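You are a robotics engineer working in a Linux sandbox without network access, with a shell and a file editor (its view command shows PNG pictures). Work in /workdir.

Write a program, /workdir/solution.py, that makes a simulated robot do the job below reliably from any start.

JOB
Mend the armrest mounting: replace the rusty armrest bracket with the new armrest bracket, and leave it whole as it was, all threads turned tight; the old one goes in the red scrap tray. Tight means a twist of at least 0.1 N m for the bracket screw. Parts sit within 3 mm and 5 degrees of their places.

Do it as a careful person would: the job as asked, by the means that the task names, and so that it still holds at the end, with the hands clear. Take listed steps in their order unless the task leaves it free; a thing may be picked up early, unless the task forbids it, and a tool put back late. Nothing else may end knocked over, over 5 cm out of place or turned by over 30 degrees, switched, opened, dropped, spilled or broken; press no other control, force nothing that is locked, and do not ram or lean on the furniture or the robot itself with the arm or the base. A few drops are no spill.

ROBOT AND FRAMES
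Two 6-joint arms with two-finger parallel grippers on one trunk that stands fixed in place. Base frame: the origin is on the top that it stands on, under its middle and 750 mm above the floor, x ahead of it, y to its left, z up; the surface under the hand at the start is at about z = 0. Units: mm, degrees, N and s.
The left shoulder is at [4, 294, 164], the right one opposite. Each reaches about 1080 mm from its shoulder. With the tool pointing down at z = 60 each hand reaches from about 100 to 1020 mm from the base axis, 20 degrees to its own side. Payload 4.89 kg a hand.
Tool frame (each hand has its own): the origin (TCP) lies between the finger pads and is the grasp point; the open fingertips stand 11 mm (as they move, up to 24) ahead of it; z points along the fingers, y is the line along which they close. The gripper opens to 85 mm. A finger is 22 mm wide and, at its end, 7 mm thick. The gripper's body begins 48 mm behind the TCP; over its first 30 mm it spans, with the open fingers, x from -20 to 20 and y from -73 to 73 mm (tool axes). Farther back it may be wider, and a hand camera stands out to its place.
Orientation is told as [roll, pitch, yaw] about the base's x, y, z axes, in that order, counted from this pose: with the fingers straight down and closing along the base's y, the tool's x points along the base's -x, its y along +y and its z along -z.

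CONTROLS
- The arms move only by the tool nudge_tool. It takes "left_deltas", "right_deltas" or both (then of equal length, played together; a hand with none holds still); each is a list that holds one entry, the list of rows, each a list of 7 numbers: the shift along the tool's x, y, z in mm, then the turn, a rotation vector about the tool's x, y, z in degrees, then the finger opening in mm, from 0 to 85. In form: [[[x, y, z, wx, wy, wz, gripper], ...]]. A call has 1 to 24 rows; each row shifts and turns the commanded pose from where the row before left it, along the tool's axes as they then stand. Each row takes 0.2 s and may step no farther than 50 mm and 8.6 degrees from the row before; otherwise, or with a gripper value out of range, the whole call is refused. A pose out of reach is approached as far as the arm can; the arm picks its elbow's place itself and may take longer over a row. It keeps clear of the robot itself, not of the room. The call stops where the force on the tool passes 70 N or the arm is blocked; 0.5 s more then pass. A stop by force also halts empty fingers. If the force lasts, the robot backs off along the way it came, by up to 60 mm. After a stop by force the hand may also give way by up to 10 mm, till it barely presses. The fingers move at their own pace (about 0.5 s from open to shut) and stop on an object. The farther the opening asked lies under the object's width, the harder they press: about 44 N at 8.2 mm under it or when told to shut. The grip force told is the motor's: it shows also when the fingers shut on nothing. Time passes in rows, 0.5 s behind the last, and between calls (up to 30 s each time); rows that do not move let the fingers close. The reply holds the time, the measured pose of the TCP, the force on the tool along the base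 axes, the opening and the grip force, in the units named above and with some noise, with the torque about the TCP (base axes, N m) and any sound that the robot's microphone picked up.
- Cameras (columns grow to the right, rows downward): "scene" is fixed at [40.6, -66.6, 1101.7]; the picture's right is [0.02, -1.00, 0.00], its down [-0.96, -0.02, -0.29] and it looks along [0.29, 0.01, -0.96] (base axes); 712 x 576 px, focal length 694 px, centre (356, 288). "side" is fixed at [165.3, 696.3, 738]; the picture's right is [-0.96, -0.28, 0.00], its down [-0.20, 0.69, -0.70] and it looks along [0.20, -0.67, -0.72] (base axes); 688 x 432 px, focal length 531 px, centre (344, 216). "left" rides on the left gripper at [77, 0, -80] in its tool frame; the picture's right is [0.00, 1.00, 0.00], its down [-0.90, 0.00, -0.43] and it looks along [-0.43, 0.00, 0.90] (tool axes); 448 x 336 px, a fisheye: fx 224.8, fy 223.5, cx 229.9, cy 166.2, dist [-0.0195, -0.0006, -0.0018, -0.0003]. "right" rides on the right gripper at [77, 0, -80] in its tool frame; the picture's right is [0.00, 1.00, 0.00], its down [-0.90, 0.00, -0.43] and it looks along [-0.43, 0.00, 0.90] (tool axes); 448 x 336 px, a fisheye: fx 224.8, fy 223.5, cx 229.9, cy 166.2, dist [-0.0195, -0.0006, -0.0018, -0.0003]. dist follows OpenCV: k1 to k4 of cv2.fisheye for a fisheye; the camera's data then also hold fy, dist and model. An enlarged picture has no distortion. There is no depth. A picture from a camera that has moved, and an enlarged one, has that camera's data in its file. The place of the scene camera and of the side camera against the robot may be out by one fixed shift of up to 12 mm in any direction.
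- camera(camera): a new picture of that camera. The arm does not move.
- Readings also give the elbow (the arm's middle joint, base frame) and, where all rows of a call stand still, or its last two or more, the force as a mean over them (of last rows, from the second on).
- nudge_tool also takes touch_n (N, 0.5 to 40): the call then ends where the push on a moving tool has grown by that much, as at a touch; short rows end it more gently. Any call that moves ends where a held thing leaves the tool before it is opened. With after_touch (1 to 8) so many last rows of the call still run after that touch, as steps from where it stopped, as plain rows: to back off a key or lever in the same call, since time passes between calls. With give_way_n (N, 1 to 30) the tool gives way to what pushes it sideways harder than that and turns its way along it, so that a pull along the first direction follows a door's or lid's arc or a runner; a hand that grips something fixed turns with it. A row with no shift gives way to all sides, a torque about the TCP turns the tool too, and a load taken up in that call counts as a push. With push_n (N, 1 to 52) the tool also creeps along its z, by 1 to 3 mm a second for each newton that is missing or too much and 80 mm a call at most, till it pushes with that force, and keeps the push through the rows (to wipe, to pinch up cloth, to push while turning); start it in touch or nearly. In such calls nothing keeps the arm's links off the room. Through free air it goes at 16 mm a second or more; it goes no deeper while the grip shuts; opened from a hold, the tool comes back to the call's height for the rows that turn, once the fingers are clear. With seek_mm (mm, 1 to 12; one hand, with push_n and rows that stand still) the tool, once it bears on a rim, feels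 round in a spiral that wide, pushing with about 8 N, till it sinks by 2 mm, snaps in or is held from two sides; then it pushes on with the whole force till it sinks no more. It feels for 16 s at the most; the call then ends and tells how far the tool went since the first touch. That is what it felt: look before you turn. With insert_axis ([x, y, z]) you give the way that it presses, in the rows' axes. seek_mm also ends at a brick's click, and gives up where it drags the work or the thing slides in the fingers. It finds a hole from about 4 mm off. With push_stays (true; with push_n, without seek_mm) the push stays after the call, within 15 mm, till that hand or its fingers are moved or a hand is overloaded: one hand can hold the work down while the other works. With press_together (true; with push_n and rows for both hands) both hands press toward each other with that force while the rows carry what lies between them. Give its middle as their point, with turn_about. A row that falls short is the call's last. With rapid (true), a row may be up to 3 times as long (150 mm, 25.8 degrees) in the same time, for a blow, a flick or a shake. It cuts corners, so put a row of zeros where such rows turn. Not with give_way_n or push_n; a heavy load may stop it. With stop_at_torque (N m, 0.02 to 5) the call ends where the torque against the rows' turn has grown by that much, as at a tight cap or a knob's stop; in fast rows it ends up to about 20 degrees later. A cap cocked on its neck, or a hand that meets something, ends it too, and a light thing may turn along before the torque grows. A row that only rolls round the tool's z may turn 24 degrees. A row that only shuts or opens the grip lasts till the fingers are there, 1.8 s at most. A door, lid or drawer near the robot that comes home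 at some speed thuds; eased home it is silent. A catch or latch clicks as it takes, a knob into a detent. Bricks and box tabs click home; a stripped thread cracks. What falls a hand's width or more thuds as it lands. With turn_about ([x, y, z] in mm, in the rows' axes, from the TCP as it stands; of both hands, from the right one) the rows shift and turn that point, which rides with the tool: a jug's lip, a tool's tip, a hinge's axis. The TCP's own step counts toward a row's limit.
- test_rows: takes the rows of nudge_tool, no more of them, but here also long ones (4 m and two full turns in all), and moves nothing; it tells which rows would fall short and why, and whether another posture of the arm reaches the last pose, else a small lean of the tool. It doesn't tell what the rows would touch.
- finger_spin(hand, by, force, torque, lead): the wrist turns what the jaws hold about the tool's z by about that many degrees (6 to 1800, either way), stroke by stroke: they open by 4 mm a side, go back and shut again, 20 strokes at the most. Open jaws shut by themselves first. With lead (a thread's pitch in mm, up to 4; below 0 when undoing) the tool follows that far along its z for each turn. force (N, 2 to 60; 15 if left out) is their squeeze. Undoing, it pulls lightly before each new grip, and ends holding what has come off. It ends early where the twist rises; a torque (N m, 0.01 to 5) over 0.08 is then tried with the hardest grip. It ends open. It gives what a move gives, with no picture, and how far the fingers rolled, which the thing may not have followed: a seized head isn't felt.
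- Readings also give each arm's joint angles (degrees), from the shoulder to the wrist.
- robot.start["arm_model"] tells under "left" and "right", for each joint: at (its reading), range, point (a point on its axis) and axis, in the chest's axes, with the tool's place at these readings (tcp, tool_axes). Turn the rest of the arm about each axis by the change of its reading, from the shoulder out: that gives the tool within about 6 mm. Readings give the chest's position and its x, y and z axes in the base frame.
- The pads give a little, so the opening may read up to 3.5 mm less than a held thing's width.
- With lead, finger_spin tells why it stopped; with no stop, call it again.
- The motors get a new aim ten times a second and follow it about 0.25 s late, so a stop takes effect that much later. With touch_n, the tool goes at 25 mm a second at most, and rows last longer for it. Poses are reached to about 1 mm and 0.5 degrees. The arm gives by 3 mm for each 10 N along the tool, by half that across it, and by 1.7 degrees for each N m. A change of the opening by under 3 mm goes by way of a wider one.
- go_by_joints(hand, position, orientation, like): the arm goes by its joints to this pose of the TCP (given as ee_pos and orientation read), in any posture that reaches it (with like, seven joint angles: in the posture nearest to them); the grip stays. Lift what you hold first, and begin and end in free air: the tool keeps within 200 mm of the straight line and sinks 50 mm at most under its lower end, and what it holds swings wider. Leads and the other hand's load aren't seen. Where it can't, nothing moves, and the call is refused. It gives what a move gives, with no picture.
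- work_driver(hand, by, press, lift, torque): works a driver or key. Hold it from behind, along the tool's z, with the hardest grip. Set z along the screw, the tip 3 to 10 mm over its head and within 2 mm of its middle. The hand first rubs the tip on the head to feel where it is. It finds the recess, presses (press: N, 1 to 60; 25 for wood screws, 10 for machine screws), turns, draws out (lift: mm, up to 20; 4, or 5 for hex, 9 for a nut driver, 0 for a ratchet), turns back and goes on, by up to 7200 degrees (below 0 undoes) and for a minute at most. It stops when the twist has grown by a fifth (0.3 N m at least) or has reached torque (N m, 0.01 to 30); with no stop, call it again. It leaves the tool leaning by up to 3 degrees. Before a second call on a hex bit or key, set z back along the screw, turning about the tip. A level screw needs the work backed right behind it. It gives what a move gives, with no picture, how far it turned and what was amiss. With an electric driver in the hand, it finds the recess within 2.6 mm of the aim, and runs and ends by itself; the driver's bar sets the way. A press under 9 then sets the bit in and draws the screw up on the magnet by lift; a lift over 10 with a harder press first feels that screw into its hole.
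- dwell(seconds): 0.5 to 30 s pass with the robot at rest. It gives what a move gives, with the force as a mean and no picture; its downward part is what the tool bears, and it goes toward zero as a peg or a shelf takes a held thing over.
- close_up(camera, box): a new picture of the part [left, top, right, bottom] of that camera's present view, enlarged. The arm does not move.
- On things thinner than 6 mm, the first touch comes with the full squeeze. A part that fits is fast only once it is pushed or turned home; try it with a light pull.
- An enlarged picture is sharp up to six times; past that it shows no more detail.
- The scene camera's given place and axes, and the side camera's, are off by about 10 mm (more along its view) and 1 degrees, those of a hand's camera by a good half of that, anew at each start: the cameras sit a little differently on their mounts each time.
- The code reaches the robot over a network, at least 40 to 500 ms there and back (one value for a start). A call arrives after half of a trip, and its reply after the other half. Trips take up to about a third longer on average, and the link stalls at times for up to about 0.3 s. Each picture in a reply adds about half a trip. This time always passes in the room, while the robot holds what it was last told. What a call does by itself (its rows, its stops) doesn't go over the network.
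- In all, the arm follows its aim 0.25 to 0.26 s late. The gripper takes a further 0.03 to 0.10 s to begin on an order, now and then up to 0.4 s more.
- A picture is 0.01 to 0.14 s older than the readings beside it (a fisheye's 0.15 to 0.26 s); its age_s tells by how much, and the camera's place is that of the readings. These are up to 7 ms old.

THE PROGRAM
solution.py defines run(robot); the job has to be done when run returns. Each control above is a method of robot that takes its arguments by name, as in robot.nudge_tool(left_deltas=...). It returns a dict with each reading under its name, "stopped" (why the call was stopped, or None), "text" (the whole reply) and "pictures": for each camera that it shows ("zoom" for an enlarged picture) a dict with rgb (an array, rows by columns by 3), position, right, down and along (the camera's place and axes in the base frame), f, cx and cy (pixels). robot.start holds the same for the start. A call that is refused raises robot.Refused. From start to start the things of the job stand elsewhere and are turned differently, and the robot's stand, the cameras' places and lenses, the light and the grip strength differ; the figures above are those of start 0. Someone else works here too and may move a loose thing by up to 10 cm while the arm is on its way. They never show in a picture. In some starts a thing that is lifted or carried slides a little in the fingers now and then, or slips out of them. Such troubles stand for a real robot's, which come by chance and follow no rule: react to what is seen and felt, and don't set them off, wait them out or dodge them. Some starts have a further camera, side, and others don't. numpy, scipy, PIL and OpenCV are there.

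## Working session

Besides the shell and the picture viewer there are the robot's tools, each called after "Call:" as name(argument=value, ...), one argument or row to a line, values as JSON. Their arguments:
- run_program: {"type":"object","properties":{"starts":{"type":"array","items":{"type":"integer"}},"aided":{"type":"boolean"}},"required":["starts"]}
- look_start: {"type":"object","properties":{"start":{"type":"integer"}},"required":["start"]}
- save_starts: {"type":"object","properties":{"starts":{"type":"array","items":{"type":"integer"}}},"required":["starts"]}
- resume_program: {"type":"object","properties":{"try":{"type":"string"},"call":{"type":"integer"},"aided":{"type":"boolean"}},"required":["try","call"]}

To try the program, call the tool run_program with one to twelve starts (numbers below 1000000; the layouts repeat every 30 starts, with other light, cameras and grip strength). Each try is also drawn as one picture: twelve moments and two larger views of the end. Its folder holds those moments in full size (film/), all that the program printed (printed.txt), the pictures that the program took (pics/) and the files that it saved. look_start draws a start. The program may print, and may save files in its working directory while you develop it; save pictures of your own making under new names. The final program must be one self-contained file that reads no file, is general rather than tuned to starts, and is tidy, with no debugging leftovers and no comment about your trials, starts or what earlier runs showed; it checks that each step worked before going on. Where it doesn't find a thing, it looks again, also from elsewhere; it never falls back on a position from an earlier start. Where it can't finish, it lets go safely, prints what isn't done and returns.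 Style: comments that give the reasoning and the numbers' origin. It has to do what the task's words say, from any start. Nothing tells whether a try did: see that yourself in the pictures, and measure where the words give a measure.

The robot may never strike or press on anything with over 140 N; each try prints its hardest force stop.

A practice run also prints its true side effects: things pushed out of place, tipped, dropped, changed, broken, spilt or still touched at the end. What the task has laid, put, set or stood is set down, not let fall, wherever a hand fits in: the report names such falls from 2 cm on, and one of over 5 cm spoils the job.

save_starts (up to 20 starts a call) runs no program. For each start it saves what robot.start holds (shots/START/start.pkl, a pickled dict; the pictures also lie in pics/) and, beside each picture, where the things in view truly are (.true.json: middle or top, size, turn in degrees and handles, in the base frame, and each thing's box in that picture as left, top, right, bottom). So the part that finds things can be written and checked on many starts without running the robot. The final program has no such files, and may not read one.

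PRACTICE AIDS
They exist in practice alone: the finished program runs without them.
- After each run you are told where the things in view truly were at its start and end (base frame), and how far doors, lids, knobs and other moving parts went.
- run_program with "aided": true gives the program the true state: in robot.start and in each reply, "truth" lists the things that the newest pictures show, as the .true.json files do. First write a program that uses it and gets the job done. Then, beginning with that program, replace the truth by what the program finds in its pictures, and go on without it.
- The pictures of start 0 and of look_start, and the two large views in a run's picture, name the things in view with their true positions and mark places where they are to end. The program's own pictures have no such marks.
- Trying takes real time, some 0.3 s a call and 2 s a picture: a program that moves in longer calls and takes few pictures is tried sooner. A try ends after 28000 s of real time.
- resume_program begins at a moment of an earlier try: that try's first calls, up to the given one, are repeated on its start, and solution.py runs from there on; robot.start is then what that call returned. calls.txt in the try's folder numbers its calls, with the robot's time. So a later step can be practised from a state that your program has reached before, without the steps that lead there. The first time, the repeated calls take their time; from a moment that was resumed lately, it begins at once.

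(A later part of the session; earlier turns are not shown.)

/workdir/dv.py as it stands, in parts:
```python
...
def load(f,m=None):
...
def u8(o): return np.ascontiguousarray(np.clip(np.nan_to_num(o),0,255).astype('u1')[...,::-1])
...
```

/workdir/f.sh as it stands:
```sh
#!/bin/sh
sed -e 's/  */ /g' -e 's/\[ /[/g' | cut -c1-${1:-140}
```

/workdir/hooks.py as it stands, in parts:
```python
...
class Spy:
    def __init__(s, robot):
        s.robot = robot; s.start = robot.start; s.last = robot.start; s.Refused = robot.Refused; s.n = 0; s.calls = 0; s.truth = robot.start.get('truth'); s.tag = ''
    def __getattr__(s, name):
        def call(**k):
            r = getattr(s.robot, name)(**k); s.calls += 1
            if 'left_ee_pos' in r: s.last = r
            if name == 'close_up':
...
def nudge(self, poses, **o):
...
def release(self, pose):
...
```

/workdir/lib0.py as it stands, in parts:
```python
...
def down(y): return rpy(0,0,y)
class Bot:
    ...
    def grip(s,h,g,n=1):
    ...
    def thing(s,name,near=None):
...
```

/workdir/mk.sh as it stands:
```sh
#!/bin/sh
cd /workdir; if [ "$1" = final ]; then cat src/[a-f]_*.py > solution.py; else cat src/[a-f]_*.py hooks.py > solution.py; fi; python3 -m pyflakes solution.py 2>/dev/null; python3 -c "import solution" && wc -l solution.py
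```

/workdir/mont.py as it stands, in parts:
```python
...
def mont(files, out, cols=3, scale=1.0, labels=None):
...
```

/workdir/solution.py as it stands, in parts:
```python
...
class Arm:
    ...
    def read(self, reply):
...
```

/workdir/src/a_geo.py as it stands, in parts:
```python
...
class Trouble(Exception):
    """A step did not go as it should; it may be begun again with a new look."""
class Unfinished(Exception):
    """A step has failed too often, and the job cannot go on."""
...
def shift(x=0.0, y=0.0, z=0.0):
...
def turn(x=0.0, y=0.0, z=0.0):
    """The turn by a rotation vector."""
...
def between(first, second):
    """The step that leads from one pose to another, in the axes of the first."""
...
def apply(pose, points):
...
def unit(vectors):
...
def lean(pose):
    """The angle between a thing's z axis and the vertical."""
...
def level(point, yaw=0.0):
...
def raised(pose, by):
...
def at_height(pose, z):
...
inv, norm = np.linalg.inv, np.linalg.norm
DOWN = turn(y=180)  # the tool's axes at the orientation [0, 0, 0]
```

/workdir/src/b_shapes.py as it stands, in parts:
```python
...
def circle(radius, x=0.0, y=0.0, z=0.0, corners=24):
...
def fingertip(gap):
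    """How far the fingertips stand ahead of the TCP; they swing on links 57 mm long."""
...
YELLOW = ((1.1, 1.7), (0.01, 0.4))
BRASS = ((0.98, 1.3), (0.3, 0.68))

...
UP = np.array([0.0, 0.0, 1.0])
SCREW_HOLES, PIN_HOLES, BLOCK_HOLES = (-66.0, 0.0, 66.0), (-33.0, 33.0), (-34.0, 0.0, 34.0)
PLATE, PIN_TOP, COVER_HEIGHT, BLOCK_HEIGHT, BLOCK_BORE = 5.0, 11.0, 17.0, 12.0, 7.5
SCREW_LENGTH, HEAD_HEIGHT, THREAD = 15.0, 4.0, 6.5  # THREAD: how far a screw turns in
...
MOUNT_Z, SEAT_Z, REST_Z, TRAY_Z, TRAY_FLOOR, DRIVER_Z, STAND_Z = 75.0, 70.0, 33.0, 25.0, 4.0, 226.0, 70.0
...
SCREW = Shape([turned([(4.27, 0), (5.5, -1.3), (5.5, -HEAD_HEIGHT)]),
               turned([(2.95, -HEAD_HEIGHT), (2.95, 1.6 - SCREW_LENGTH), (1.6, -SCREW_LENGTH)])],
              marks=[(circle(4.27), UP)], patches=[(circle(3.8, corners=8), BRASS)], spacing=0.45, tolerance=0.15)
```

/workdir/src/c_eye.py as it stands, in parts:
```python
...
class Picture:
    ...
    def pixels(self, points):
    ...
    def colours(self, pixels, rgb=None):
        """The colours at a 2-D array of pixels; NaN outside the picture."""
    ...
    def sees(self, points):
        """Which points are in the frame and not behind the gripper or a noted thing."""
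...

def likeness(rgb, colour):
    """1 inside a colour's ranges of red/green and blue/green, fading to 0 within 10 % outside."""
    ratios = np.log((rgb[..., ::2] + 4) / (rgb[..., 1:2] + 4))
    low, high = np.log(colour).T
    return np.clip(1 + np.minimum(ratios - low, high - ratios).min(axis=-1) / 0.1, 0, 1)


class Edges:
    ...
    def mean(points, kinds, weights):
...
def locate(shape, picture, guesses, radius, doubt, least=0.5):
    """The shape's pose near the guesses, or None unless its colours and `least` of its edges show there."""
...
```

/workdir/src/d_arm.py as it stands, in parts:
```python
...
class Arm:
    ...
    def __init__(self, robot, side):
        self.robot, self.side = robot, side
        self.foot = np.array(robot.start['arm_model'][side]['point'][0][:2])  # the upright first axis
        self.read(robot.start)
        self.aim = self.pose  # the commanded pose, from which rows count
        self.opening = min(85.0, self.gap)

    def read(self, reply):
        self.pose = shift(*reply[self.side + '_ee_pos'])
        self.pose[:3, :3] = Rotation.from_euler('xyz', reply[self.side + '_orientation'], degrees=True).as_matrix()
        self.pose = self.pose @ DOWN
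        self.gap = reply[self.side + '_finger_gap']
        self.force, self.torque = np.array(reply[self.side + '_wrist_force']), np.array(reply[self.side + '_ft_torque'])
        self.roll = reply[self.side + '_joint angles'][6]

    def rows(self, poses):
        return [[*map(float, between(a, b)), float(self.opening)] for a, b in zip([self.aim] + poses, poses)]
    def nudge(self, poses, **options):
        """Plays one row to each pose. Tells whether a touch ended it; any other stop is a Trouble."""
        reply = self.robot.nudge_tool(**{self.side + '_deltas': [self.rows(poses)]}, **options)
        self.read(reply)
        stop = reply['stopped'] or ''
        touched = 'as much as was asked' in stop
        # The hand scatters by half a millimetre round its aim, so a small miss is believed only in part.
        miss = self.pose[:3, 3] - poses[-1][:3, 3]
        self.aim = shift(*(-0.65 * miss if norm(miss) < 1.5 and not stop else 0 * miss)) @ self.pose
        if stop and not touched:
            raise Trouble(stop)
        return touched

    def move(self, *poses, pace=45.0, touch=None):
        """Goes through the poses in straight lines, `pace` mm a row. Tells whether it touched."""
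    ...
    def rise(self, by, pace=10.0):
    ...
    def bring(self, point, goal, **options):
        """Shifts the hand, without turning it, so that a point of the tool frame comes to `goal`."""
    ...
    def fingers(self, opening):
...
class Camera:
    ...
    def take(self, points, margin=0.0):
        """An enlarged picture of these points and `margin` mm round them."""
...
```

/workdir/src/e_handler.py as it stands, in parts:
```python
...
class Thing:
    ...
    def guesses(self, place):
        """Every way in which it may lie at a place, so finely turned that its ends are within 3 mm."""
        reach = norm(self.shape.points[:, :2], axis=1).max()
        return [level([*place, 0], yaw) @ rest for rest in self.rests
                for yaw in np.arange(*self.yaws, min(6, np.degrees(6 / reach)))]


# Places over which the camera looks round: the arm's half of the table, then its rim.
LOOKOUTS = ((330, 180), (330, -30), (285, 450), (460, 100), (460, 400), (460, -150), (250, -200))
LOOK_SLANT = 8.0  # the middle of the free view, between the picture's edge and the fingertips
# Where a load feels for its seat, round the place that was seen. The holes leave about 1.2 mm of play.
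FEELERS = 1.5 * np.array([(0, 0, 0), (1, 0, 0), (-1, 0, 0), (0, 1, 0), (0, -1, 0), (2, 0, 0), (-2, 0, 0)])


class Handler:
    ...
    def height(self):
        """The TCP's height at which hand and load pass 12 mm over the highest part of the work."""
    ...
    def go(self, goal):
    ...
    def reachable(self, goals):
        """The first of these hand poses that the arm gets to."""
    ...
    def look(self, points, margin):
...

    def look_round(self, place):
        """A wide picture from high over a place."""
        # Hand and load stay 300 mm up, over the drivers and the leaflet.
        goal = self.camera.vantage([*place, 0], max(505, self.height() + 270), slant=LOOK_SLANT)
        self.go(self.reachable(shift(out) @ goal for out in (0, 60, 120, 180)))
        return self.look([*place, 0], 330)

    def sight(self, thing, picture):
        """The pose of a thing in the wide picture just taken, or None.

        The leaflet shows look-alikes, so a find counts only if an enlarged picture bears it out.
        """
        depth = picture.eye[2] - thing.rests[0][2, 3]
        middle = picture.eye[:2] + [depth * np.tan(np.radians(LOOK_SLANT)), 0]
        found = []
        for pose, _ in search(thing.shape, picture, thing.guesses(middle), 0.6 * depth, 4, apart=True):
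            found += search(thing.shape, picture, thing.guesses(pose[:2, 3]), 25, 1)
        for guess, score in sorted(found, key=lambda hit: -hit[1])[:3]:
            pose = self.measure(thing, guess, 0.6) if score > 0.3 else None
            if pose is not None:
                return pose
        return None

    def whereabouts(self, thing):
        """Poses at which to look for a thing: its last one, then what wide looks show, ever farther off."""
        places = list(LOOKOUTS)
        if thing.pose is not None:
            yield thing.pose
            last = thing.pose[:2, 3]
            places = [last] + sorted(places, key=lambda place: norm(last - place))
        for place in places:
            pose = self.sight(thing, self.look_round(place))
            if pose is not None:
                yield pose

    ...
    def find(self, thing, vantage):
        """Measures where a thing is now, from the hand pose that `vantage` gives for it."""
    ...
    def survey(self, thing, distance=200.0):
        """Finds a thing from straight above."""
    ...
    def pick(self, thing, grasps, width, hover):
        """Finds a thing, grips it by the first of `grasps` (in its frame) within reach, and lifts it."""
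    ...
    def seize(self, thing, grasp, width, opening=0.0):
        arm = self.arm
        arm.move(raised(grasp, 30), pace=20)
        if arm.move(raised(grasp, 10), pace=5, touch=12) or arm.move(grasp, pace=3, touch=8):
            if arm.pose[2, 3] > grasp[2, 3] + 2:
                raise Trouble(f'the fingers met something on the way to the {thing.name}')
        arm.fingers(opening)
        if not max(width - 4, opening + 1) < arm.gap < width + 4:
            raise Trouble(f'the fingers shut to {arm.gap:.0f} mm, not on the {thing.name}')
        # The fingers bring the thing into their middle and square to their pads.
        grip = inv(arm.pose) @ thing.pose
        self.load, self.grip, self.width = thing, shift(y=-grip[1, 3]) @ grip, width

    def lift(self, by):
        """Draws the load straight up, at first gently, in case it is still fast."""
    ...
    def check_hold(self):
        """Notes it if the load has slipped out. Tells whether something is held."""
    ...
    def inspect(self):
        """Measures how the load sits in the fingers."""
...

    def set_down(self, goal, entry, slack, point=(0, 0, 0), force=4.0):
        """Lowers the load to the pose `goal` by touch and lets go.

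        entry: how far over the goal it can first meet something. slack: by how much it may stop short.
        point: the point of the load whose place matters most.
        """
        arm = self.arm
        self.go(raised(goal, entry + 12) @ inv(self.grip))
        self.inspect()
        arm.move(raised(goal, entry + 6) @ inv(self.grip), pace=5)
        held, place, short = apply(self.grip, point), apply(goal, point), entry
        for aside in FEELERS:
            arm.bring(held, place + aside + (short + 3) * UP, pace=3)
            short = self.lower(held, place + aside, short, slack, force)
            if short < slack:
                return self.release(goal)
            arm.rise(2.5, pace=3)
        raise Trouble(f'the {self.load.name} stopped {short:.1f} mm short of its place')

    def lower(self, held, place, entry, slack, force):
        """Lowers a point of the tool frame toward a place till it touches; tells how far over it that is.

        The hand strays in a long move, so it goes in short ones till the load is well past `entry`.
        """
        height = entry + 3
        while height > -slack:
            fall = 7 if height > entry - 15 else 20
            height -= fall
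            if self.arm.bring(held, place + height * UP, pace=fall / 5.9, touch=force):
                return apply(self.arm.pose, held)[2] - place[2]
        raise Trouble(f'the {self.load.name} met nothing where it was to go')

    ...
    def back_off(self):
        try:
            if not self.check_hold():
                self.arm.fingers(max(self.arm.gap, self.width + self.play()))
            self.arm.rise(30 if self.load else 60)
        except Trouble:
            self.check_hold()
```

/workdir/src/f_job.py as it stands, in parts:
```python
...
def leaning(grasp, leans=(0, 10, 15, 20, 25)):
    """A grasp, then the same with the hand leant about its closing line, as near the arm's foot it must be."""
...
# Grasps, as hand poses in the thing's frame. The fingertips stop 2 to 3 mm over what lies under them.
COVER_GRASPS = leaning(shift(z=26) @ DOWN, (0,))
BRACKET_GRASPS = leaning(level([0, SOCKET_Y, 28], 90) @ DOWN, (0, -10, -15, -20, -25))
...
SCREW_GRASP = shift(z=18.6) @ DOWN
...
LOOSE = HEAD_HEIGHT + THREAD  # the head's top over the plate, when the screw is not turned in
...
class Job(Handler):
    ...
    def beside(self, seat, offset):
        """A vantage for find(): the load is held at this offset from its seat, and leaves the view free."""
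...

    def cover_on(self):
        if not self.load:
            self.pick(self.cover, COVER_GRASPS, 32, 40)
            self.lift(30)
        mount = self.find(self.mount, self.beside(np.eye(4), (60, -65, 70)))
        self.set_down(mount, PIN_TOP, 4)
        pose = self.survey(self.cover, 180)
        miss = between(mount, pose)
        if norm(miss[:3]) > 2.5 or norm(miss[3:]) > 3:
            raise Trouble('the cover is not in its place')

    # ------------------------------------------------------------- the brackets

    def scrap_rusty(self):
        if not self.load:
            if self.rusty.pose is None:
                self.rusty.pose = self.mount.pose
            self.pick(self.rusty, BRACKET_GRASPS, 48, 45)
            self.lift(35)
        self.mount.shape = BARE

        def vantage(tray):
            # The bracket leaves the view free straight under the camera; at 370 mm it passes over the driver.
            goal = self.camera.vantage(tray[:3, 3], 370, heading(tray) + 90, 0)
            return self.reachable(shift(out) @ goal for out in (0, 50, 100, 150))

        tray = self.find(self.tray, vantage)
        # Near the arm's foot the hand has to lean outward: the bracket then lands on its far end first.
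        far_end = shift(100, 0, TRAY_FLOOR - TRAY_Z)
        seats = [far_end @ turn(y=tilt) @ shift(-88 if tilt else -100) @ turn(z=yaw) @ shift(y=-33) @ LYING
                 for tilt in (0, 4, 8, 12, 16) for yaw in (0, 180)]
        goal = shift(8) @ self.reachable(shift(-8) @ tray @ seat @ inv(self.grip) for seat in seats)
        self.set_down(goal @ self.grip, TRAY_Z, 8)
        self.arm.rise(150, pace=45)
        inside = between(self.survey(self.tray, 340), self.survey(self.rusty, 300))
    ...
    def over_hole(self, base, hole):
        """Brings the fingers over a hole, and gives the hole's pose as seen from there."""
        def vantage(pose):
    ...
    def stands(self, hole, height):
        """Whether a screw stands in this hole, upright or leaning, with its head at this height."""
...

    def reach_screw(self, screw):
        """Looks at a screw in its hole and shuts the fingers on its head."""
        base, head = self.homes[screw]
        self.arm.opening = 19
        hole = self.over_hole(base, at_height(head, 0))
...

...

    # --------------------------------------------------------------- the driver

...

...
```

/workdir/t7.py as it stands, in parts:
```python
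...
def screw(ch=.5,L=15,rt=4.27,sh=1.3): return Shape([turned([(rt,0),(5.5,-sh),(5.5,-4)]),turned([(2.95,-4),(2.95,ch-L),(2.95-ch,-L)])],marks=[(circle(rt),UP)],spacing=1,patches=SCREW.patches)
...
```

View /workdir/v/a.png

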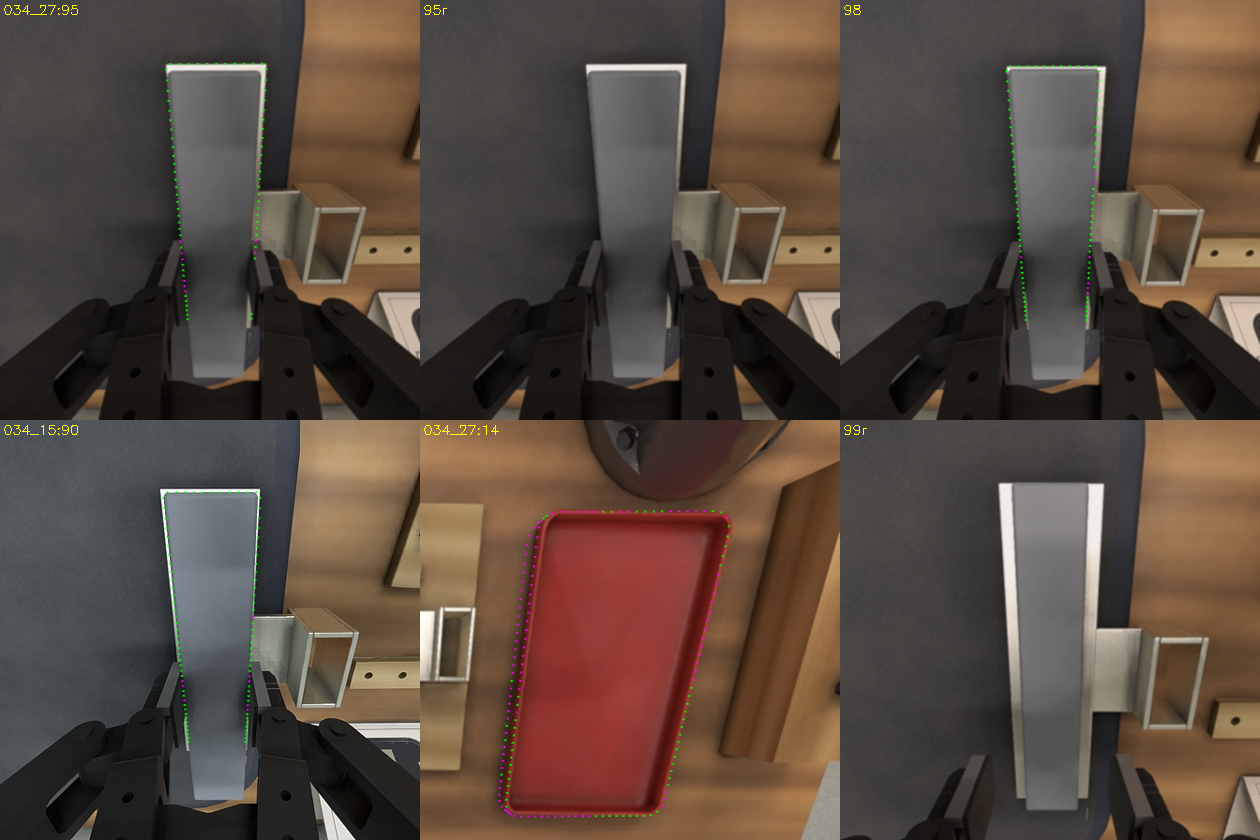

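```bash
cd /workdir; for r in 020 026 027 031 034; do for d in runs/${r}_*; do f=$(ls -tr $d/p0*.pkl $d/pics/* 2>/dev/null | head -1); echo $d $(stat -c %y $f | cut -c12-19) $(stat -c %y $d/film.png | cut -c12-19) $(tail -1 $d/calls.txt | cut -c1-20); done; done
python3 - <<'EOF'
s=open('hooks.py').read()
s=s.replace("""s.tag = ''
""","""s.tag = ''
        if 'left' not in s.start.get('pictures', {}):
            s.start = dict(s.start, pictures={h: robot.camera(camera=h)['pictures'][h] for h in ('left', 'right')})
        if 'arm_model' not in s.start: s.start['arm_model'] = dict(left=dict(point=[[60, 420, 0]]), right=dict(point=[[60, -420, 0]]))
""",1)
open('hooks.py','w').write(s)
EOF
./mk.sh; cat x6.py >> solution.py
```

```text
runs/020_start1 00:00:00 00:00:00 106 108.5 s nudge_to
runs/020_start10 00:00:00 00:00:00 106 111.2 s nudge_to
runs/020_start11 00:00:00 00:00:00 106 100.3 s nudge_to
runs/020_start12 00:00:00 00:00:00 106 145.2 s nudge_to
runs/020_start14 00:00:00 00:00:00 106 105.1 s nudge_to
runs/020_start16 00:00:00 00:00:00 106 118.9 s nudge_to
runs/020_start3 00:00:00 00:00:00 106 117.4 s nudge_to
runs/020_start4 00:00:00 00:00:00 106 114.2 s nudge_to
runs/020_start5 00:00:00 00:00:00 106 122.0 s nudge_to
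runs/020_start6 00:00:00 00:00:00 106 106.3 s nudge_to
runs/020_start7 00:00:00 00:00:00 106 103.1 s nudge_to
runs/020_start9 00:00:00 00:00:00 106 102.1 s nudge_to
runs/026_start0 00:00:00 00:00:00 223 332.3 s close_up
runs/026_start2 00:00:00 00:00:00 263 418.8 s close_up
runs/026_start4 00:00:00 00:00:00 251 393.2 s close_up
runs/026_start7 00:00:00 00:00:00 231 342.3 s close_up
runs/027_start14 00:00:00 00:00:00 175 277.6 s nudge_to
runs/027_start16 00:00:00 00:00:00 214 356.7 s nudge_to
runs/027_start2 00:00:00 00:00:00 477 733.2 s nudge_to
runs/027_start9 00:00:00 00:00:00 163 248.1 s nudge_to
runs/031_start1 00:00:00 00:00:00 399 654.8 s nudge_to
runs/031_start15 00:00:00 00:00:00 268 443.9 s nudge_to
runs/031_start27 00:00:00 00:00:00 76 127.1 s close_up
runs/031_start6 00:00:00 00:00:00 388 640.2 s nudge_to
runs/034_start15 00:00:00 00:00:00 500 724.6 s nudge_to
runs/034_start27 00:00:00 00:00:00 538 914.2 s nudge_to
1313 solution.py
```

Call:
resume_program(
  try="034_start15",
  call=130,
  aided=true,
)

```text
start 15: the program ran to its end; ended at 253 s after 45 calls; force stops 0; side effects: none; picture: runs/038_start15/film.png
truly, at the start (base frame, mm): armrest bracket middle [185.0, 214.0, 37.0], turned -93.0 degrees; armrest bracket middle [305.0, -330.0, 79.0], turned 90.0 degrees; screw cover middle [305.0, 5.0, 84.0], turned -90.0 degrees; screw cover middle [305.0, -305.0, 84.0], turned -90.0 degrees; rusty armrest bracket middle [305.0, 30.0, 79.0], turned -90.0 degrees; scrap top [294.0, 383.0, 4.0], turned -88.0 degrees; seat leaflet middle [530.0, 314.0, 133.0], turned -90.0 degrees; screw block middle [365.0, 190.0, 6.0], turned -90.0 degrees; typist seat middle [305.0, -150.0, 43.0], turned -90.0 degrees; red scrap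 tray middle [294.0, 383.0, 13.0], turned -88.0 degrees; cross screwdriver middle [343.0, 562.0, 101.0], turned 1.0 degrees
truly, at the end (base frame, mm): armrest bracket middle [185.0, 214.0, 37.0], turned -93.0 degrees; armrest bracket middle [305.0, -330.0, 79.0], turned 90.0 degrees; bracket screw middle [249.0, -49.0, 78.0], turned 11.0 degrees; bracket screw middle [331.0, 109.0, 8.0], turned 65.0 degrees; bracket screw middle [305.0, 12.0, 83.0], turned 149.0 degrees; screw cover middle [345.0, -104.0, 79.0], turned -90.0 degrees; screw cover middle [305.0, -305.0, 84.0], turned -90.0 degrees; rusty armrest bracket middle [305.0, 30.0, 79.0], turned -90.0 degrees; scrap top [294.0, 383.0, 4.0], turned -88.0 degrees; screw block middle [365.0, 190.0, 6.0], turned -90.0 degrees; typist seat middle [305.0, -150.0, 43.0], turned -90.0 degrees; bracket rest middle [185.0, 214.0, 14.0], turned -93.0 degrees; seat leaflet middle [530.0, 314.0, 133.0], turned -90.0 degrees; red scrap tray middle [294.0, 383.0, 13.0], turned -88.0 degrees
truly, parts that move: way bar (green end pushed in: it drives in; red: o slides from -5 (shut) to 5 (open) mm: -5 at the start, -5 to -5 on the way, -5 at the end; electric cross screwdriver shaft turns from 0 (shut) to 360 (open) degrees: 14929 at the start, 14929 to 14929 on the way, 14929 at the end
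```

```bash
cd /workdir; cat runs/038_start15/dev.txt | ./f.sh 200; python3 - <<'EOF'
from dv import *
fs=sorted(glob.glob('runs/038_start15/p0*.pkl'))[-3:]
mont([u8(load(f).d['rgb']) for f in fs],'v/b.png',3,1,[f[-8:] for f in fs])
EOF
```

```text
 p001 RUSTY OK [305.3 5.1 75. ] 0.1 [0.91, 0.91] [1.0, 1.0] err [0.2 0.1 0. ] tilt 0/0
 p002 SCREW OK [239.7 4.4 85.4] 0.1 [0.89, 0.97] [1.0] err [1.1 -0.7 -0.1] tilt 0/3
 grip t 212.7 [238.8, 4.7, 106.0] [0.0, 0.2, 0.0] F [0.1, -0.3, -0.9] T [0.03, -0.03, 0.02] gap 10.5 
 p003 RUSTY OK [305.5 5. 75. ] 0.1 [0.95, 0.95] [1.0, 1.0] err [0.4 0. 0. ] tilt 0/0
 p004 SCREW OK [305.6 5.2 85.5] 0.0 [0.97, 0.97] [1.0] err [0.9 0.2 0. ] tilt 0/2
 grip t 227.4 [305.2, 4.6, 104.8] [0.4, 0.3, 0.0] F [-0.9, 0.8, 0.1] T [0.01, 0.04, -0.02] gap 10.4 
 > heard: thud t 233.3
 p005 RUSTY OK [305.2 4.9 75. ] 0.1 [0.91, 0.91] [1.0, 1.0] err [0.2 -0.1 0. ] tilt 0/0
 p006 SCREW OK [370.9 4.5 85.5] 0.0 [0.95, 0.95] [1.0] err [0.2 -0.4 0. ] tilt 0/3
 grip t 242.0 [371.4, 4.4, 104.2] [0.0, 0.1, 0.5] F [-0.3, 3.3, -0.3] T [0.05, -0.01, 0.02] gap 10.6 
 [([249.0, -49.0, 78.0], 11.0, 0), ([331.0, 109.0, 8.0], 65.0, 0), ([305.0, 12.0, 83.0], 149.0, 0)]
 [([249.0, -49.0, 78.0], 11.0, 0), ([331.0, 109.0, 8.0], 65.0, 0), ([305.0, 12.0, 83.0], 149.0, 0)]
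 [([249.0, -49.0, 78.0], 11.0, 0), ([331.0, 109.0, 8.0], 65.0, 0), ([305.0, 12.0, 83.0], 149.0, 0)]
done: drop [t 251, call 42]
```

View /workdir/v/b.png

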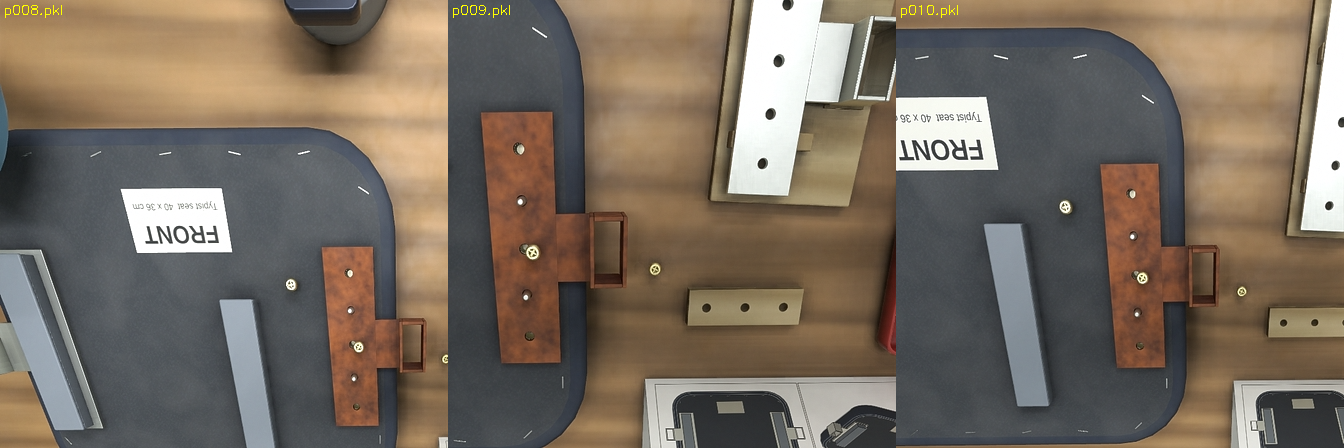

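```bash
cd /workdir; grep -l "does not stand" runs/*/dev.txt; for f in $(grep -l "does not stand" runs/*/dev.txt); do echo $f; grep -m1 -B7 -A3 "does not stand" $f | ./f.sh 150; done
```

```text
runs/027_start14/dev.txt
runs/027_start9/dev.txt
runs/027_start14/dev.txt
 p032 SCREW OK [356.4 -44.7 82. ] -0.0 [0.9] [1.0] err [2.4 0.3 -3.5] tilt 0/0
 grip t 237.6 [355.1, -44.5, 104.1] [-0.1, -0.2, 0.3] F [-0.6, -2.4, 0.2] T [-0.05, -0.01, 0.01] gap 10.6 
 p033 BLOCK OK [416.1 140.6 11.2] -90.2 [0.87, 0.44, 0.45, 10, 0.87] [1.0] err [0.1 0.6 -0.8] tilt 0/0
 p034 SCREW OK [414.5 141.9 37.9] -0.1 [0.97] [1.0] err [0.8 -0.1 0.4] tilt 0/2
 touch t 252.5 [416.6, 140.4, 37.7] [-0.3, -0.3, 0.7] F [0.1, -0.7, -0.7] T [0.03, 0.03, 0.03] gap 10.6 
 release: off [0.7 -0.3 0.4 -0.2 -0.1 0.4]
 p035 SCREW OK [417. 136.9 18.2] -0.0 [0.94] [1.0] err [1. -0.1 -1.3] tilt 0/0
trouble: the screw does not stand in its hole [t 255, call 158]
 p036 BLOCK OK [416.1 138. 11.2] -90.3 [0.8, 0.43, 0.45, 10, 0.8] [1.0] err [0. -0. -0.8] tilt 0/0
 p037 SCREW OK [417.3 136.8 18.2] -0.0 [0.95] [1.0] err [1.3 -0.2 -1.3] tilt 0/0
 grip t 266.8 [415.8, 138.0, 37.2] [-0.1, -0.2, 0.1] F [-0.2, -0.3, -0.4] T [0.0, 0.01, -0.02] gap 10.9 
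runs/027_start9/dev.txt
 p027 SCREW OK [340.8 5.9 82. ] -0.0 [0.97] [1.0] err [1.8 0.9 -3.5] tilt 0/0
 grip t 203.1 [339.7, 5.5, 103.8] [-0.2, -0.2, 0.4] F [0.4, -4.3, -1.2] T [-0.07, 0.0, -0.02] gap 10.7 
 p028 BLOCK OK [465.6 190.7 11.9] -90.2 [0.92] [1.0] err [0.5 0.7 -0.1] tilt 0/0
 p029 SCREW OK [465.3 224.9 38.3] 0.1 [0.98] [1.0] err [0.8 0.2 -0.2] tilt 3/4
 touch t 218.1 [466.1, 225.1, 37.5] [-0.3, -0.2, 0.4] F [-0.9, 0.3, 0.8] T [0.01, 0.01, -0.01] gap 10.7 
 release: off [0.1 0.3 -0.3 -0.1 -0. -0. ]
 p030 SCREW OK [467.4 221. 19. ] -0.0 [0.85, 0.86, 0.84, 0.74] [0.9] err [2.4 -2. -0.5] tilt 13/0
trouble: the screw does not stand in its hole [t 221, call 137]
 p031 BLOCK OK [465.3 190.5 11.9] -90.2 [0.94] [1.0] err [0.2 0.6 -0.1] tilt 0/0
 p032 SCREW OK [467.3 221. 19. ] -0.0 [0.85, 0.77, 0.88] [0.9] err [2.3 -2. -0.5] tilt 13/0
trouble: the screw does not stand in its hole [t 227, call 143]
```

```bash
cd /workdir; cat > t15.py <<'EOF'
from dv import *
def specks(picture, size, count=8):
    root = np.sqrt(picture.rgb)
    inner = cv2.GaussianBlur(root, (0, 0), size / 4)
    rows, columns = np.indices(inner.shape[:2], np.float32)
    ring = [cv2.remap(inner, columns + float(dx), rows + float(dy), cv2.INTER_LINEAR, borderMode=cv2.BORDER_REPLICATE) for dx, dy, _ in circle(1.2 * size, corners=8)]
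    contrast = np.sort([norm(inner - r, axis=-1) for r in ring], axis=0)[1]
    score = contrast * likeness(inner ** 2, PALE)
    out = []
    for _ in range(count):
        r, c = np.unravel_index(np.argmax(score), score.shape); out.append(((c, r), score[r, c], inner[r, c] ** 2))
        cv2.circle(score, (int(c), int(r)), int(1.5 * size), 0, -1)
    return out
PALE = ((0.95, 1.2), (0.3, 0.85))
fs = sorted(glob.glob('runs/038_start15/p0*.pkl'))[-3:]
for r in sorted(glob.glob('runs/03[14]_*')+glob.glob('runs/027_*')):
    c=0
    for f in sorted(glob.glob(r+'/p0*.pkl')):
        d=pickle.load(open(f,'rb'))
        if d.get('side','left')!='left': continue
        S=[t for t in d['truth'] or [] if t['name']=='bracket screw']
        if S and d['position'][2]>230 and d['f']<700 and c<2: fs.append(f); c+=1
for f in fs:
    p = load(f); S = np.array([t['centre'] for t in p.d['truth'] if t['name'] == 'bracket screw'], float) + [0, 0, 6]
    S = S[p.sees(S)]
    if not len(S): continue
    size = 11 * p.focal / norm(p.eye - S.mean(0)); px = p.pixels(S)
    out = specks(p, size)
    print(f[5:], 'size %.0f n %d' % (size, len(S)), ' '.join(('*' if norm(px - q, axis=1).min() < size * .7 else '') + '%.1f' % s for q, s, c in out), [(c / c[1])[::2].round(2).tolist() for q, s, c in out if norm(px - q, axis=1).min() < size * .7][:2])
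EOF
python3 t15.py | sed 's/0000[0-9]*//g; s/9999[0-9]*//g' | cut -c1-170
```

```text
038_start15/p008.pkl size 10 n 2 *6.1 3.6 3.3 2.5 2.4 2.3 2.3 2.3 [[1.04, 0.81]]
038_start15/p009.pkl size 13 n 2 *6.7 *3.5 3.4 3.4 3.3 3.1 3.1 2.8 [[1.04, 0.76], [1.09, 0.68]]
038_start15/p010.pkl size 11 n 3 *6.5 *3.8 3.5 *3.4 3.2 2.8 2.5 2.5 [[1.04, 0.76], [1.01, 0.88]]
027_start14/p018.pkl size 24 n 1 *5.3 2.8 2.7 2.6 2.5 2.5 2.4 2.4 [[1.16, 0.85]]
027_start14/p019.pkl size 16 n 1 3.8 3.7 3.5 3.2 3.0 3.0 2.8 2.7 []
027_start16/p018.pkl size 23 n 2 *6.8 2.6 2.5 2.4 2.4 2.3 2.2 2.1 [[1.1, 0.67]]
027_start16/p019.pkl size 14 n 1 5.2 3.8 3.8 3.6 3.5 3.4 3.1 3.1 []
027_start2/p018.pkl size 23 n 2 *6.8 2.8 2.6 2.5 2.5 2.4 2.4 2.4 [[1.09, 0.77]]
027_start9/p018.pkl size 23 n 2 *6.1 2.5 2.5 2.5 2.5 2.5 2.5 2.5 [[1.11, 0.66]]
031_start1/p018.pkl size 23 n 2 *6.9 3.4 3.4 3.4 3.3 3.3 3.2 3.1 [[1.04, 0.75]]
031_start15/p018.pkl size 22 n 2 *6.5 3.9 3.8 3.5 3.4 3.1 2.8 2.8 [[1.05, 0.76]]
031_start15/p019.pkl size 16 n 1 4.1 3.9 3.8 3.7 3.6 3.4 3.4 3.0 []
031_start27/p015.pkl size 6 n 3 *4.8 4.0 4.0 3.8 3.6 *3.6 3.4 3.4 [[1.14, 0.68], [1.19, 0.67]]
031_start27/p016.pkl size 7 n 3 *7.4 *5.1 4.2 3.9 3.8 3.7 *3.4 3.3 [[1.11, 0.82], [1.16, 0.68]]
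031_start6/p018.pkl size 24 n 1 *4.4 3.1 3.0 3.0 2.9 2.8 2.7 2.7 [[1.16, 0.85]]
031_start6/p019.pkl size 14 n 1 3.8 3.5 3.5 3.5 3.4 3.4 3.3 3.1 []
034_start15/p025.pkl size 23 n 2 *6.4 4.0 4.0 3.7 3.6 3.4 3.2 3.0 [[1.04, 0.81]]
034_start15/p026.pkl size 15 n 1 4.6 4.5 4.2 3.8 3.7 3.7 3.7 3.6 []
034_start27/p026.pkl size 23 n 2 *6.5 3.2 2.8 2.4 2.2 2.0 1.9 1.7 [[1.12, 0.85]]
034_start27/p027.pkl size 17 n 1 *4.0 3.9 3.9 3.7 3.6 3.1 3.0 3.0 [[1.21, 0.63]]
```

```bash
cd /workdir; sed -i 's/if S and d\[.position.\]\[2\]>230 and d\[.f.\]<700 and c<2/if S and d["position"][2]>230 and d["f"]<700 and c<2 and (d["last"]["left_finger_gap"]<30 or d["last"]["left_finger_gap"]>45)/' t15.py; for v in "np.sort([norm(inner - r, axis=-1) for r in ring], axis=0)[0]" "np.min([np.maximum((inner - r)[...,1], 1.5*((inner-r)@[0,1,-1])) for r in ring], axis=0)"; do sed "s|contrast = .*|contrast = $v|; s/circle(1.2 \* size, corners=8)/circle(1.1 * size, corners=12)/" t15.py > t15b.py; python3 t15b.py | sed 's/\[\[.*//' | cut -c1-170; echo; done
```

```text
038_start15/p008.pkl size 10 n 2 *5.9 3.2 2.0 *2.0 1.8 1.5 1.4 1.4 
038_start15/p009.pkl size 13 n 2 *6.7 3.4 *3.2 2.7 2.7 2.7 2.3 2.3 
038_start15/p010.pkl size 11 n 3 *6.2 *3.6 3.4 *3.0 2.6 2.3 2.2 1.9 
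027_start16/p043.pkl size 9 n 2 *2.6 2.3 *2.1 1.8 1.8 1.4 1.3 1.3 
027_start16/p044.pkl size 9 n 2 *2.7 *2.3 2.2 2.0 1.8 1.6 1.6 1.4 
027_start2/p050.pkl size 12 n 3 6.8 3.3 2.9 *2.6 2.3 2.2 2.2 2.2 
031_start1/p051.pkl size 12 n 3 5.5 4.4 *2.2 *2.0 1.9 1.9 1.8 1.8 
031_start15/p047.pkl size 6 n 3 2.5 2.4 2.1 1.9 1.9 1.9 1.9 1.8 []
031_start27/p015.pkl size 6 n 3 *4.7 *3.6 2.9 2.2 2.1 *1.8 1.8 1.7 
031_start27/p016.pkl size 7 n 3 *7.2 *4.6 *3.4 3.0 2.8 2.7 2.6 2.6 
031_start6/p049.pkl size 11 n 3 3.7 2.8 2.6 2.6 2.5 2.4 2.4 2.2 []
034_start15/p056.pkl size 13 n 2 6.8 3.5 3.4 3.3 3.0 2.4 2.4 2.3 []
034_start27/p057.pkl size 13 n 2 8.2 7.0 5.7 2.5 1.8 1.8 1.8 1.7 []

038_start15/p008.pkl size 10 n 2 *3.8 1.9 *1.2 0.6 0.5 0.4 0.3 0.3 
038_start15/p009.pkl size 13 n 2 *4.5 *2.2 2.0 1.4 1.0 1.0 0.8 0.7 
038_start15/p010.pkl size 11 n 3 *4.2 *2.2 *2.1 2.0 1.3 1.0 0.8 0.6 
027_start16/p043.pkl size 9 n 2 1.1 0.7 0.5 *0.5 *0.4 0.4 0.4 0.3 
027_start16/p044.pkl size 9 n 2 1.0 0.8 0.6 *0.6 *0.4 0.4 0.4 0.3 
027_start2/p050.pkl size 12 n 3 *0.9 *0.9 *0.9 0.8 0.7 0.7 0.6 0.6 
031_start1/p051.pkl size 12 n 3 *0.9 *0.8 0.7 0.7 0.6 0.5 0.5 0.5 
031_start15/p047.pkl size 6 n 3 0.9 0.8 0.7 0.7 0.7 0.7 0.7 0.6 []
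031_start27/p015.pkl size 6 n 3 *3.3 *2.5 1.7 *1.4 1.3 1.3 1.0 1.0 
031_start27/p016.pkl size 7 n 3 *4.6 *3.2 *2.4 1.3 0.8 0.8 0.7 0.7 
031_start6/p049.pkl size 11 n 3 *0.9 *0.8 *0.8 0.6 0.6 0.6 0.5 0.5 
034_start15/p056.pkl size 13 n 2 *0.9 *0.8 0.7 0.6 0.6 0.6 0.5 0.5 
034_start27/p057.pkl size 13 n 2 0.9 *0.9 *0.8 0.7 0.6 0.6 0.6 0.5 
```

```bash
cd /workdir; python3 - <<'EOF'
def sub(f, a, b):
    s = open(f).read(); assert s.count(a) == 1, (f, s.count(a), a); open(f, 'w').write(s.replace(a, b))
def swap(f, a, b, new):
    s = open(f).read(); i = s.index(a); j = s.index(b, i); open(f, 'w').write(s[:i] + new + s[j:])
B,C,D,E,F=['src/'+n+'.py' for n in ('b_shapes','c_eye','d_arm','e_handler','f_job')]
sub(B, "BRASS = ((0.98, 1.3), (0.3, 0.68))", "BRASS = ((0.95, 1.3), (0.3, 0.85))")
sub(C, """

def likeness(rgb, colour):""", """
    def specks(self, size, count):
        \"\"\"The lines of sight to the most marked brass-coloured spots, about `size` pixels across.

        Such a spot is brighter or yellower than what lies round it on every side.
        \"\"\"
        inner = cv2.GaussianBlur(np.sqrt(self.rgb), (0, 0), size / 4)
        rows, columns = np.indices(inner.shape[:2])
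        pixels = np.dstack([columns, rows])
        rises = [inner - self.colours(pixels + offset[:2], inner) for offset in circle(1.1 * size, corners=12)]
        score = np.min([np.maximum(rise[..., 1], 1.5 * (rise[..., 1] - rise[..., 2])) for rise in rises], axis=0)
        score = np.nan_to_num(score) * likeness(inner ** 2, BRASS)
        for _ in range(count):
            pixel = pixels.reshape(-1, 2)[np.argmax(score)]
            if score.max() > 0.4:
                yield self.pose[:3, :3] @ unit(np.r_[pixel - self.centre, self.focal])
            score[norm(pixels - pixel, axis=-1) < 1.5 * size] = 0


def likeness(rgb, colour):""")
sub(D, """        self.read(robot.start)
""", """        self.sound = ''  # the last thing heard
        self.read(robot.start)
""")
sub(D, """        self.roll = reply[self.side + '_joint angles'][6]
""", """        self.roll = reply[self.side + '_joint angles'][6]
        self.sound = next((line for line in reply['text'].splitlines() if line.startswith('heard')), self.sound)
""")
sub(D, """Tells whether a touch ended it; any other stop is a Trouble.\"\"\"
""", """Tells whether a touch ended it; a stop not asked for is a Trouble.\"\"\"
""")
sub(D, "        if stop and not touched:\n", "        if stop and not touched and 'seek_mm' not in options:\n")
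sub(E, "(460, 400), (460, -150), (250, -200))", "(200, 100), (460, 400), (460, -150), (250, -200))")
swap(E, "    def look_round(self, place):", "    def sight(self", '''    def look_round(self, place, radius=330):
        """A wide picture from high over a place."""
        # Hand and load stay 300 mm up, over the drivers and the leaflet.
        goal = self.camera.vantage([*place, 0], max(505, self.height() + 270), slant=LOOK_SLANT)
        self.go(self.reachable(shift(out) @ goal for out in (0, 60, 120, 180)))
        return self.look([*place, 0], radius)

''')
swap(E, "        places = list(LOOKOUTS)\n", "            pose = self.sight(thing, self.look_round(place))", '''        if thing.pose is not None:
            yield thing.pose
        for place in thing.lookouts():
''')
sub(E, """                for yaw in np.arange(*self.yaws, min(6, np.degrees(6 / reach)))]

""", """                for yaw in np.arange(*self.yaws, min(6, np.degrees(6 / reach)))]

    def lookouts(self):
        \"\"\"The places over which to look for it: its last one, then ever farther off.\"\"\"
        if self.pose is None:
            return LOOKOUTS
        last = self.pose[:2, 3]
        return [last] + sorted(LOOKOUTS, key=lambda place: norm(last - place))

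""")
sub(E, """                raise Trouble(f'the fingers met something on the way to the {thing.name}')
""", """                raise Trouble(f'the fingers met something on the way to the {thing.name}')
            arm.rise(0.8)  # fingertips that scrape as they shut would cock what they take
""")
swap(E, "    def set_down(self", "    def lower(self", '''    def set_down(self, goal, entry, slack, point=(0, 0, 0), force=4.0):
        """Lowers the load to the pose `goal` by touch and lets go.

        entry: how far over the goal it can first meet something. slack: by how much it may stop short.
        point: the point of the load whose place matters most.
        """
        arm = self.arm
        self.go(raised(goal, entry + 12) @ inv(self.grip))
        self.inspect()
        arm.move(raised(goal, entry + 6) @ inv(self.grip), pace=5)
        held, place, short = apply(self.grip, point), apply(goal, point), entry
        for aside in FEELERS:
            short = self.lower(held, place + aside, short, slack, force)
            if short < slack:
                return self.release(goal)
            arm.rise(2.5, pace=3)
        raise Trouble(f'the {self.load.name} stopped {short:.1f} mm short of its place')

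''')
sub(E, """        height = entry + 3
""", """        height = entry + 3
        self.arm.bring(held, place + height * UP, pace=3)
""")
sub(E, """            self.arm.rise(30 if self.load else 60)
        except Trouble:
            self.check_hold()
""", """            self.arm.rise(30 if self.load else 60)
        except Trouble:
            self.check_hold()
""")
sub(F, "COVER_GRASPS = leaning(shift(z=26) @ DOWN, (0,))", "COVER_GRASPS = leaning(shift(z=28) @ DOWN, (0,))")
swap(F, "    def cover_on(self):", "    # ------------------------------------------------------------- the brackets", '''    def cover_on(self):
        arm = self.arm
        if not self.load:
            self.pick(self.cover, COVER_GRASPS, 32, 40)
            self.lift(30)
        mount = self.find(self.mount, self.beside(np.eye(4), (60, -65, 70)))
        self.inspect()  # here, over the dark seat: over the bracket, its edges would pass for the cover's
        self.go(raised(mount, PIN_TOP + 12) @ inv(self.grip))
        arm.move(raised(mount, PIN_TOP + 6) @ inv(self.grip), pace=5)
        # The cover fits its pins closely, and is fast once it has snapped onto them.
        arm.sound = ''
        self.lower(self.grip[:3, 3], mount[:3, 3], PIN_TOP, 4, 4)
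        if 'snap' not in arm.sound:
            arm.nudge([arm.aim] * 4, push_n=15, seek_mm=3)
        if not self.check_hold() or (arm.pose @ self.grip)[2, 3] > mount[2, 3] + 5:
            raise Trouble('the cover has not gone onto its pins')
        self.release(mount)
        if 'snap' not in arm.sound:
            self.press(raised(mount, COVER_HEIGHT))
        miss = between(mount, self.survey(self.cover, 180))
        if norm(miss[:3]) > 3 or norm(miss[3:]) > 3 or 'snap' not in arm.sound:
            raise Trouble('the cover has not snapped into its place')

    def press(self, top):
        """Presses on a place with the shut fingers."""
        arm = self.arm
        arm.fingers(0)
        arm.move(raised(top, fingertip(0) + 10) @ DOWN, pace=10)
        arm.move(raised(top, fingertip(0) - 4) @ DOWN, pace=3, touch=5)
        arm.nudge([arm.aim] * 8, push_n=30)
        arm.rise(40)
        arm.fingers(60)

''')
swap(F, "    def reach_screw(self, screw):", "    # --------------------------------------------------------------- the driver", '''    def at_home(self, screw):
        """Whether a screw stands in the hole in which it was left. If not, it counts as strayed."""
        if screw not in self.homes:
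            return False
        base, head = self.homes[screw]
        self.arm.opening = 19
        for yaw in (0, -35):
            hole = self.over_hole(base, at_height(head, 0))
            screw.pose = raised(hole, head[2, 3])
            self.go(raised(hole, 50) @ turn(z=yaw) @ DOWN)
            if self.stands(hole, head[2, 3]):
                return True
        del self.homes[screw]
        return False

    def take_screw(self, screw):
        if not self.at_home(screw):
            self.recover(screw)
        if not self.load:
            self.seize(screw, screw.pose @ SCREW_GRASP, 11, SCREW_SQUEEZE)
            self.lift(22)
            self.homes.pop(screw, None)

    def put_screw(self, screw, base, hole, height, tilt=np.eye(4)):
        """Stands the screw that is held in a hole, with its head at this height."""
        depth, tip = SCREW_LENGTH - height, shift(z=-SCREW_LENGTH)
        place = self.over_hole(base, hole)
        self.set_down(raised(place, -depth) @ tilt @ inv(tip), depth, depth - 2.5, tip[:3, 3], force=3)
        self.homes[screw] = base, raised(hole, height)
        return place

    def move_screw(self, screw, base, hole, height):
        if not self.load:
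            self.take_screw(screw)
        if not self.stands(self.put_screw(screw, base, hole, height), height) and not self.at_home(screw):
            raise Trouble('the screw does not stand in its hole')

    # ------------------------------------------------- a screw that has got away

    def see_screw(self, eye, sight, heights):
        """The pose of a screw whose middle lies on a line of sight at about one of these heights, or None."""
        middles = [eye + sight * (z - eye[2]) / sight[2] for z in heights]
        guesses = [shift(*middle) @ attitude @ inv(SCREW_MIDDLE) for middle in middles for attitude in ATTITUDES]
        return locate(SCREW, self.camera.take(middles, 14), guesses, 8, [1, 1, 1, 4, 4, 0], 0.6)

    def pinpoint(self, eye, sight):
        """The pose of a screw on this line of sight, or None.

        Its size tells only whether it is on the table or on the seat; two close looks that cross tell its place.
        """
        pose, lines = self.see_screw(eye, sight, (8, SEAT_Z + 8)), []
        eye = self.camera.eye()
        for slant in (-8, 28):
            if pose is None:
                return None
            middle = (pose @ SCREW_MIDDLE)[:3, 3]
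            self.go(self.reachable(self.camera.vantage(middle, 230, yaw, slant) for yaw in (0, -40, 40)))
            pose = self.see_screw(eye, middle - eye, middle[2] + np.array([0, -16, 16]))
            eye = self.camera.eye()
            lines += [(eye, unit((pose @ SCREW_MIDDLE)[:3, 3] - eye))] if pose is not None else []
        if pose is None:
            return None
        return shift(*(crossing(lines) - (pose @ SCREW_MIDDLE)[:3, 3])) @ pose

    def find_stray(self, screw):
        self.arm.opening = 60
        others = np.array([(base.pose @ head)[:3, 3] for base, head in self.homes.values()]).reshape(-1, 3)
        for place in screw.lookouts():
            picture = self.look_round(place, 180)
            for sight in picture.specks(11 * picture.focal / (picture.eye[2] - SEAT_Z / 2), 6):
                if all(norm(np.cross(others - picture.eye, sight), axis=1) > 9):
                    pose = self.pinpoint(picture.eye, sight)
                    if pose is not None:
                        screw.pose = pose
                        return pose
        raise Unfinished('a screw is lost')

    def recover(self, screw):
        """Finds a stray screw and sees to it that it stands upright, where `screw.pose` then says."""
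        pose = self.find_stray(screw)
        head, tip = apply(pose, [(0, 0, -HEAD_HEIGHT / 2), (0, 0, -SCREW_LENGTH)])
        self.arm.opening = 19
        if lean(pose) < 40:
            screw.pose = level(head + HEAD_HEIGHT / 2 * UP)
            self.go(raised(screw.pose, 40) @ SCREW_GRASP)
        elif lean(pose) < 130:
            self.stand_up(screw, level(head, np.degrees(np.arctan2(*(tip - head)[1::-1]))))
        else:
            self.arm.opening = 0
            stroke = [level(tip + [0, y, fingertip(0) - 3]) @ DOWN for y in (20, -5)]
            self.go(stroke[0])
            self.arm.move(stroke[1], pace=3, touch=10)
            raise Trouble('the screw stood on its head, and has been tipped over')

    def stand_up(self, screw, head):
        """Stands a lying screw in the bracket's near hole, which is free while any screw is on its way.

        `head` is the middle of its head, with x toward its tip. The hand takes the head by a corner of
        its pads, so that the shank sticks out, and then leans over, camera up, till the shank points down.
        """
        grasp = self.reachable(head @ turn(z=yaw) @ shift(-6, 0, fingertip(11) - 4.2) @ DOWN for yaw in (0, -8, 8))
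        self.go(raised(grasp, 40))
        self.seize(screw, grasp, 11, SCREW_SQUEEZE)
        self.lift(22)
        hole = shift(SCREW_HOLES[0])
        place = self.over_hole(self.mount, hole)
        self.arm.rise(90, pace=30)
        hand = self.reachable(raised(place, 20) @ turn(z=yaw, ) @ turn(y=65) @ DOWN @ shift(z=-20)
                              for yaw in (130, 145, 115, 100, 160))
        self.put_screw(screw, self.mount, hole, LOOSE, hand @ self.grip)

''')
EOF
```

```text
(no output)
```

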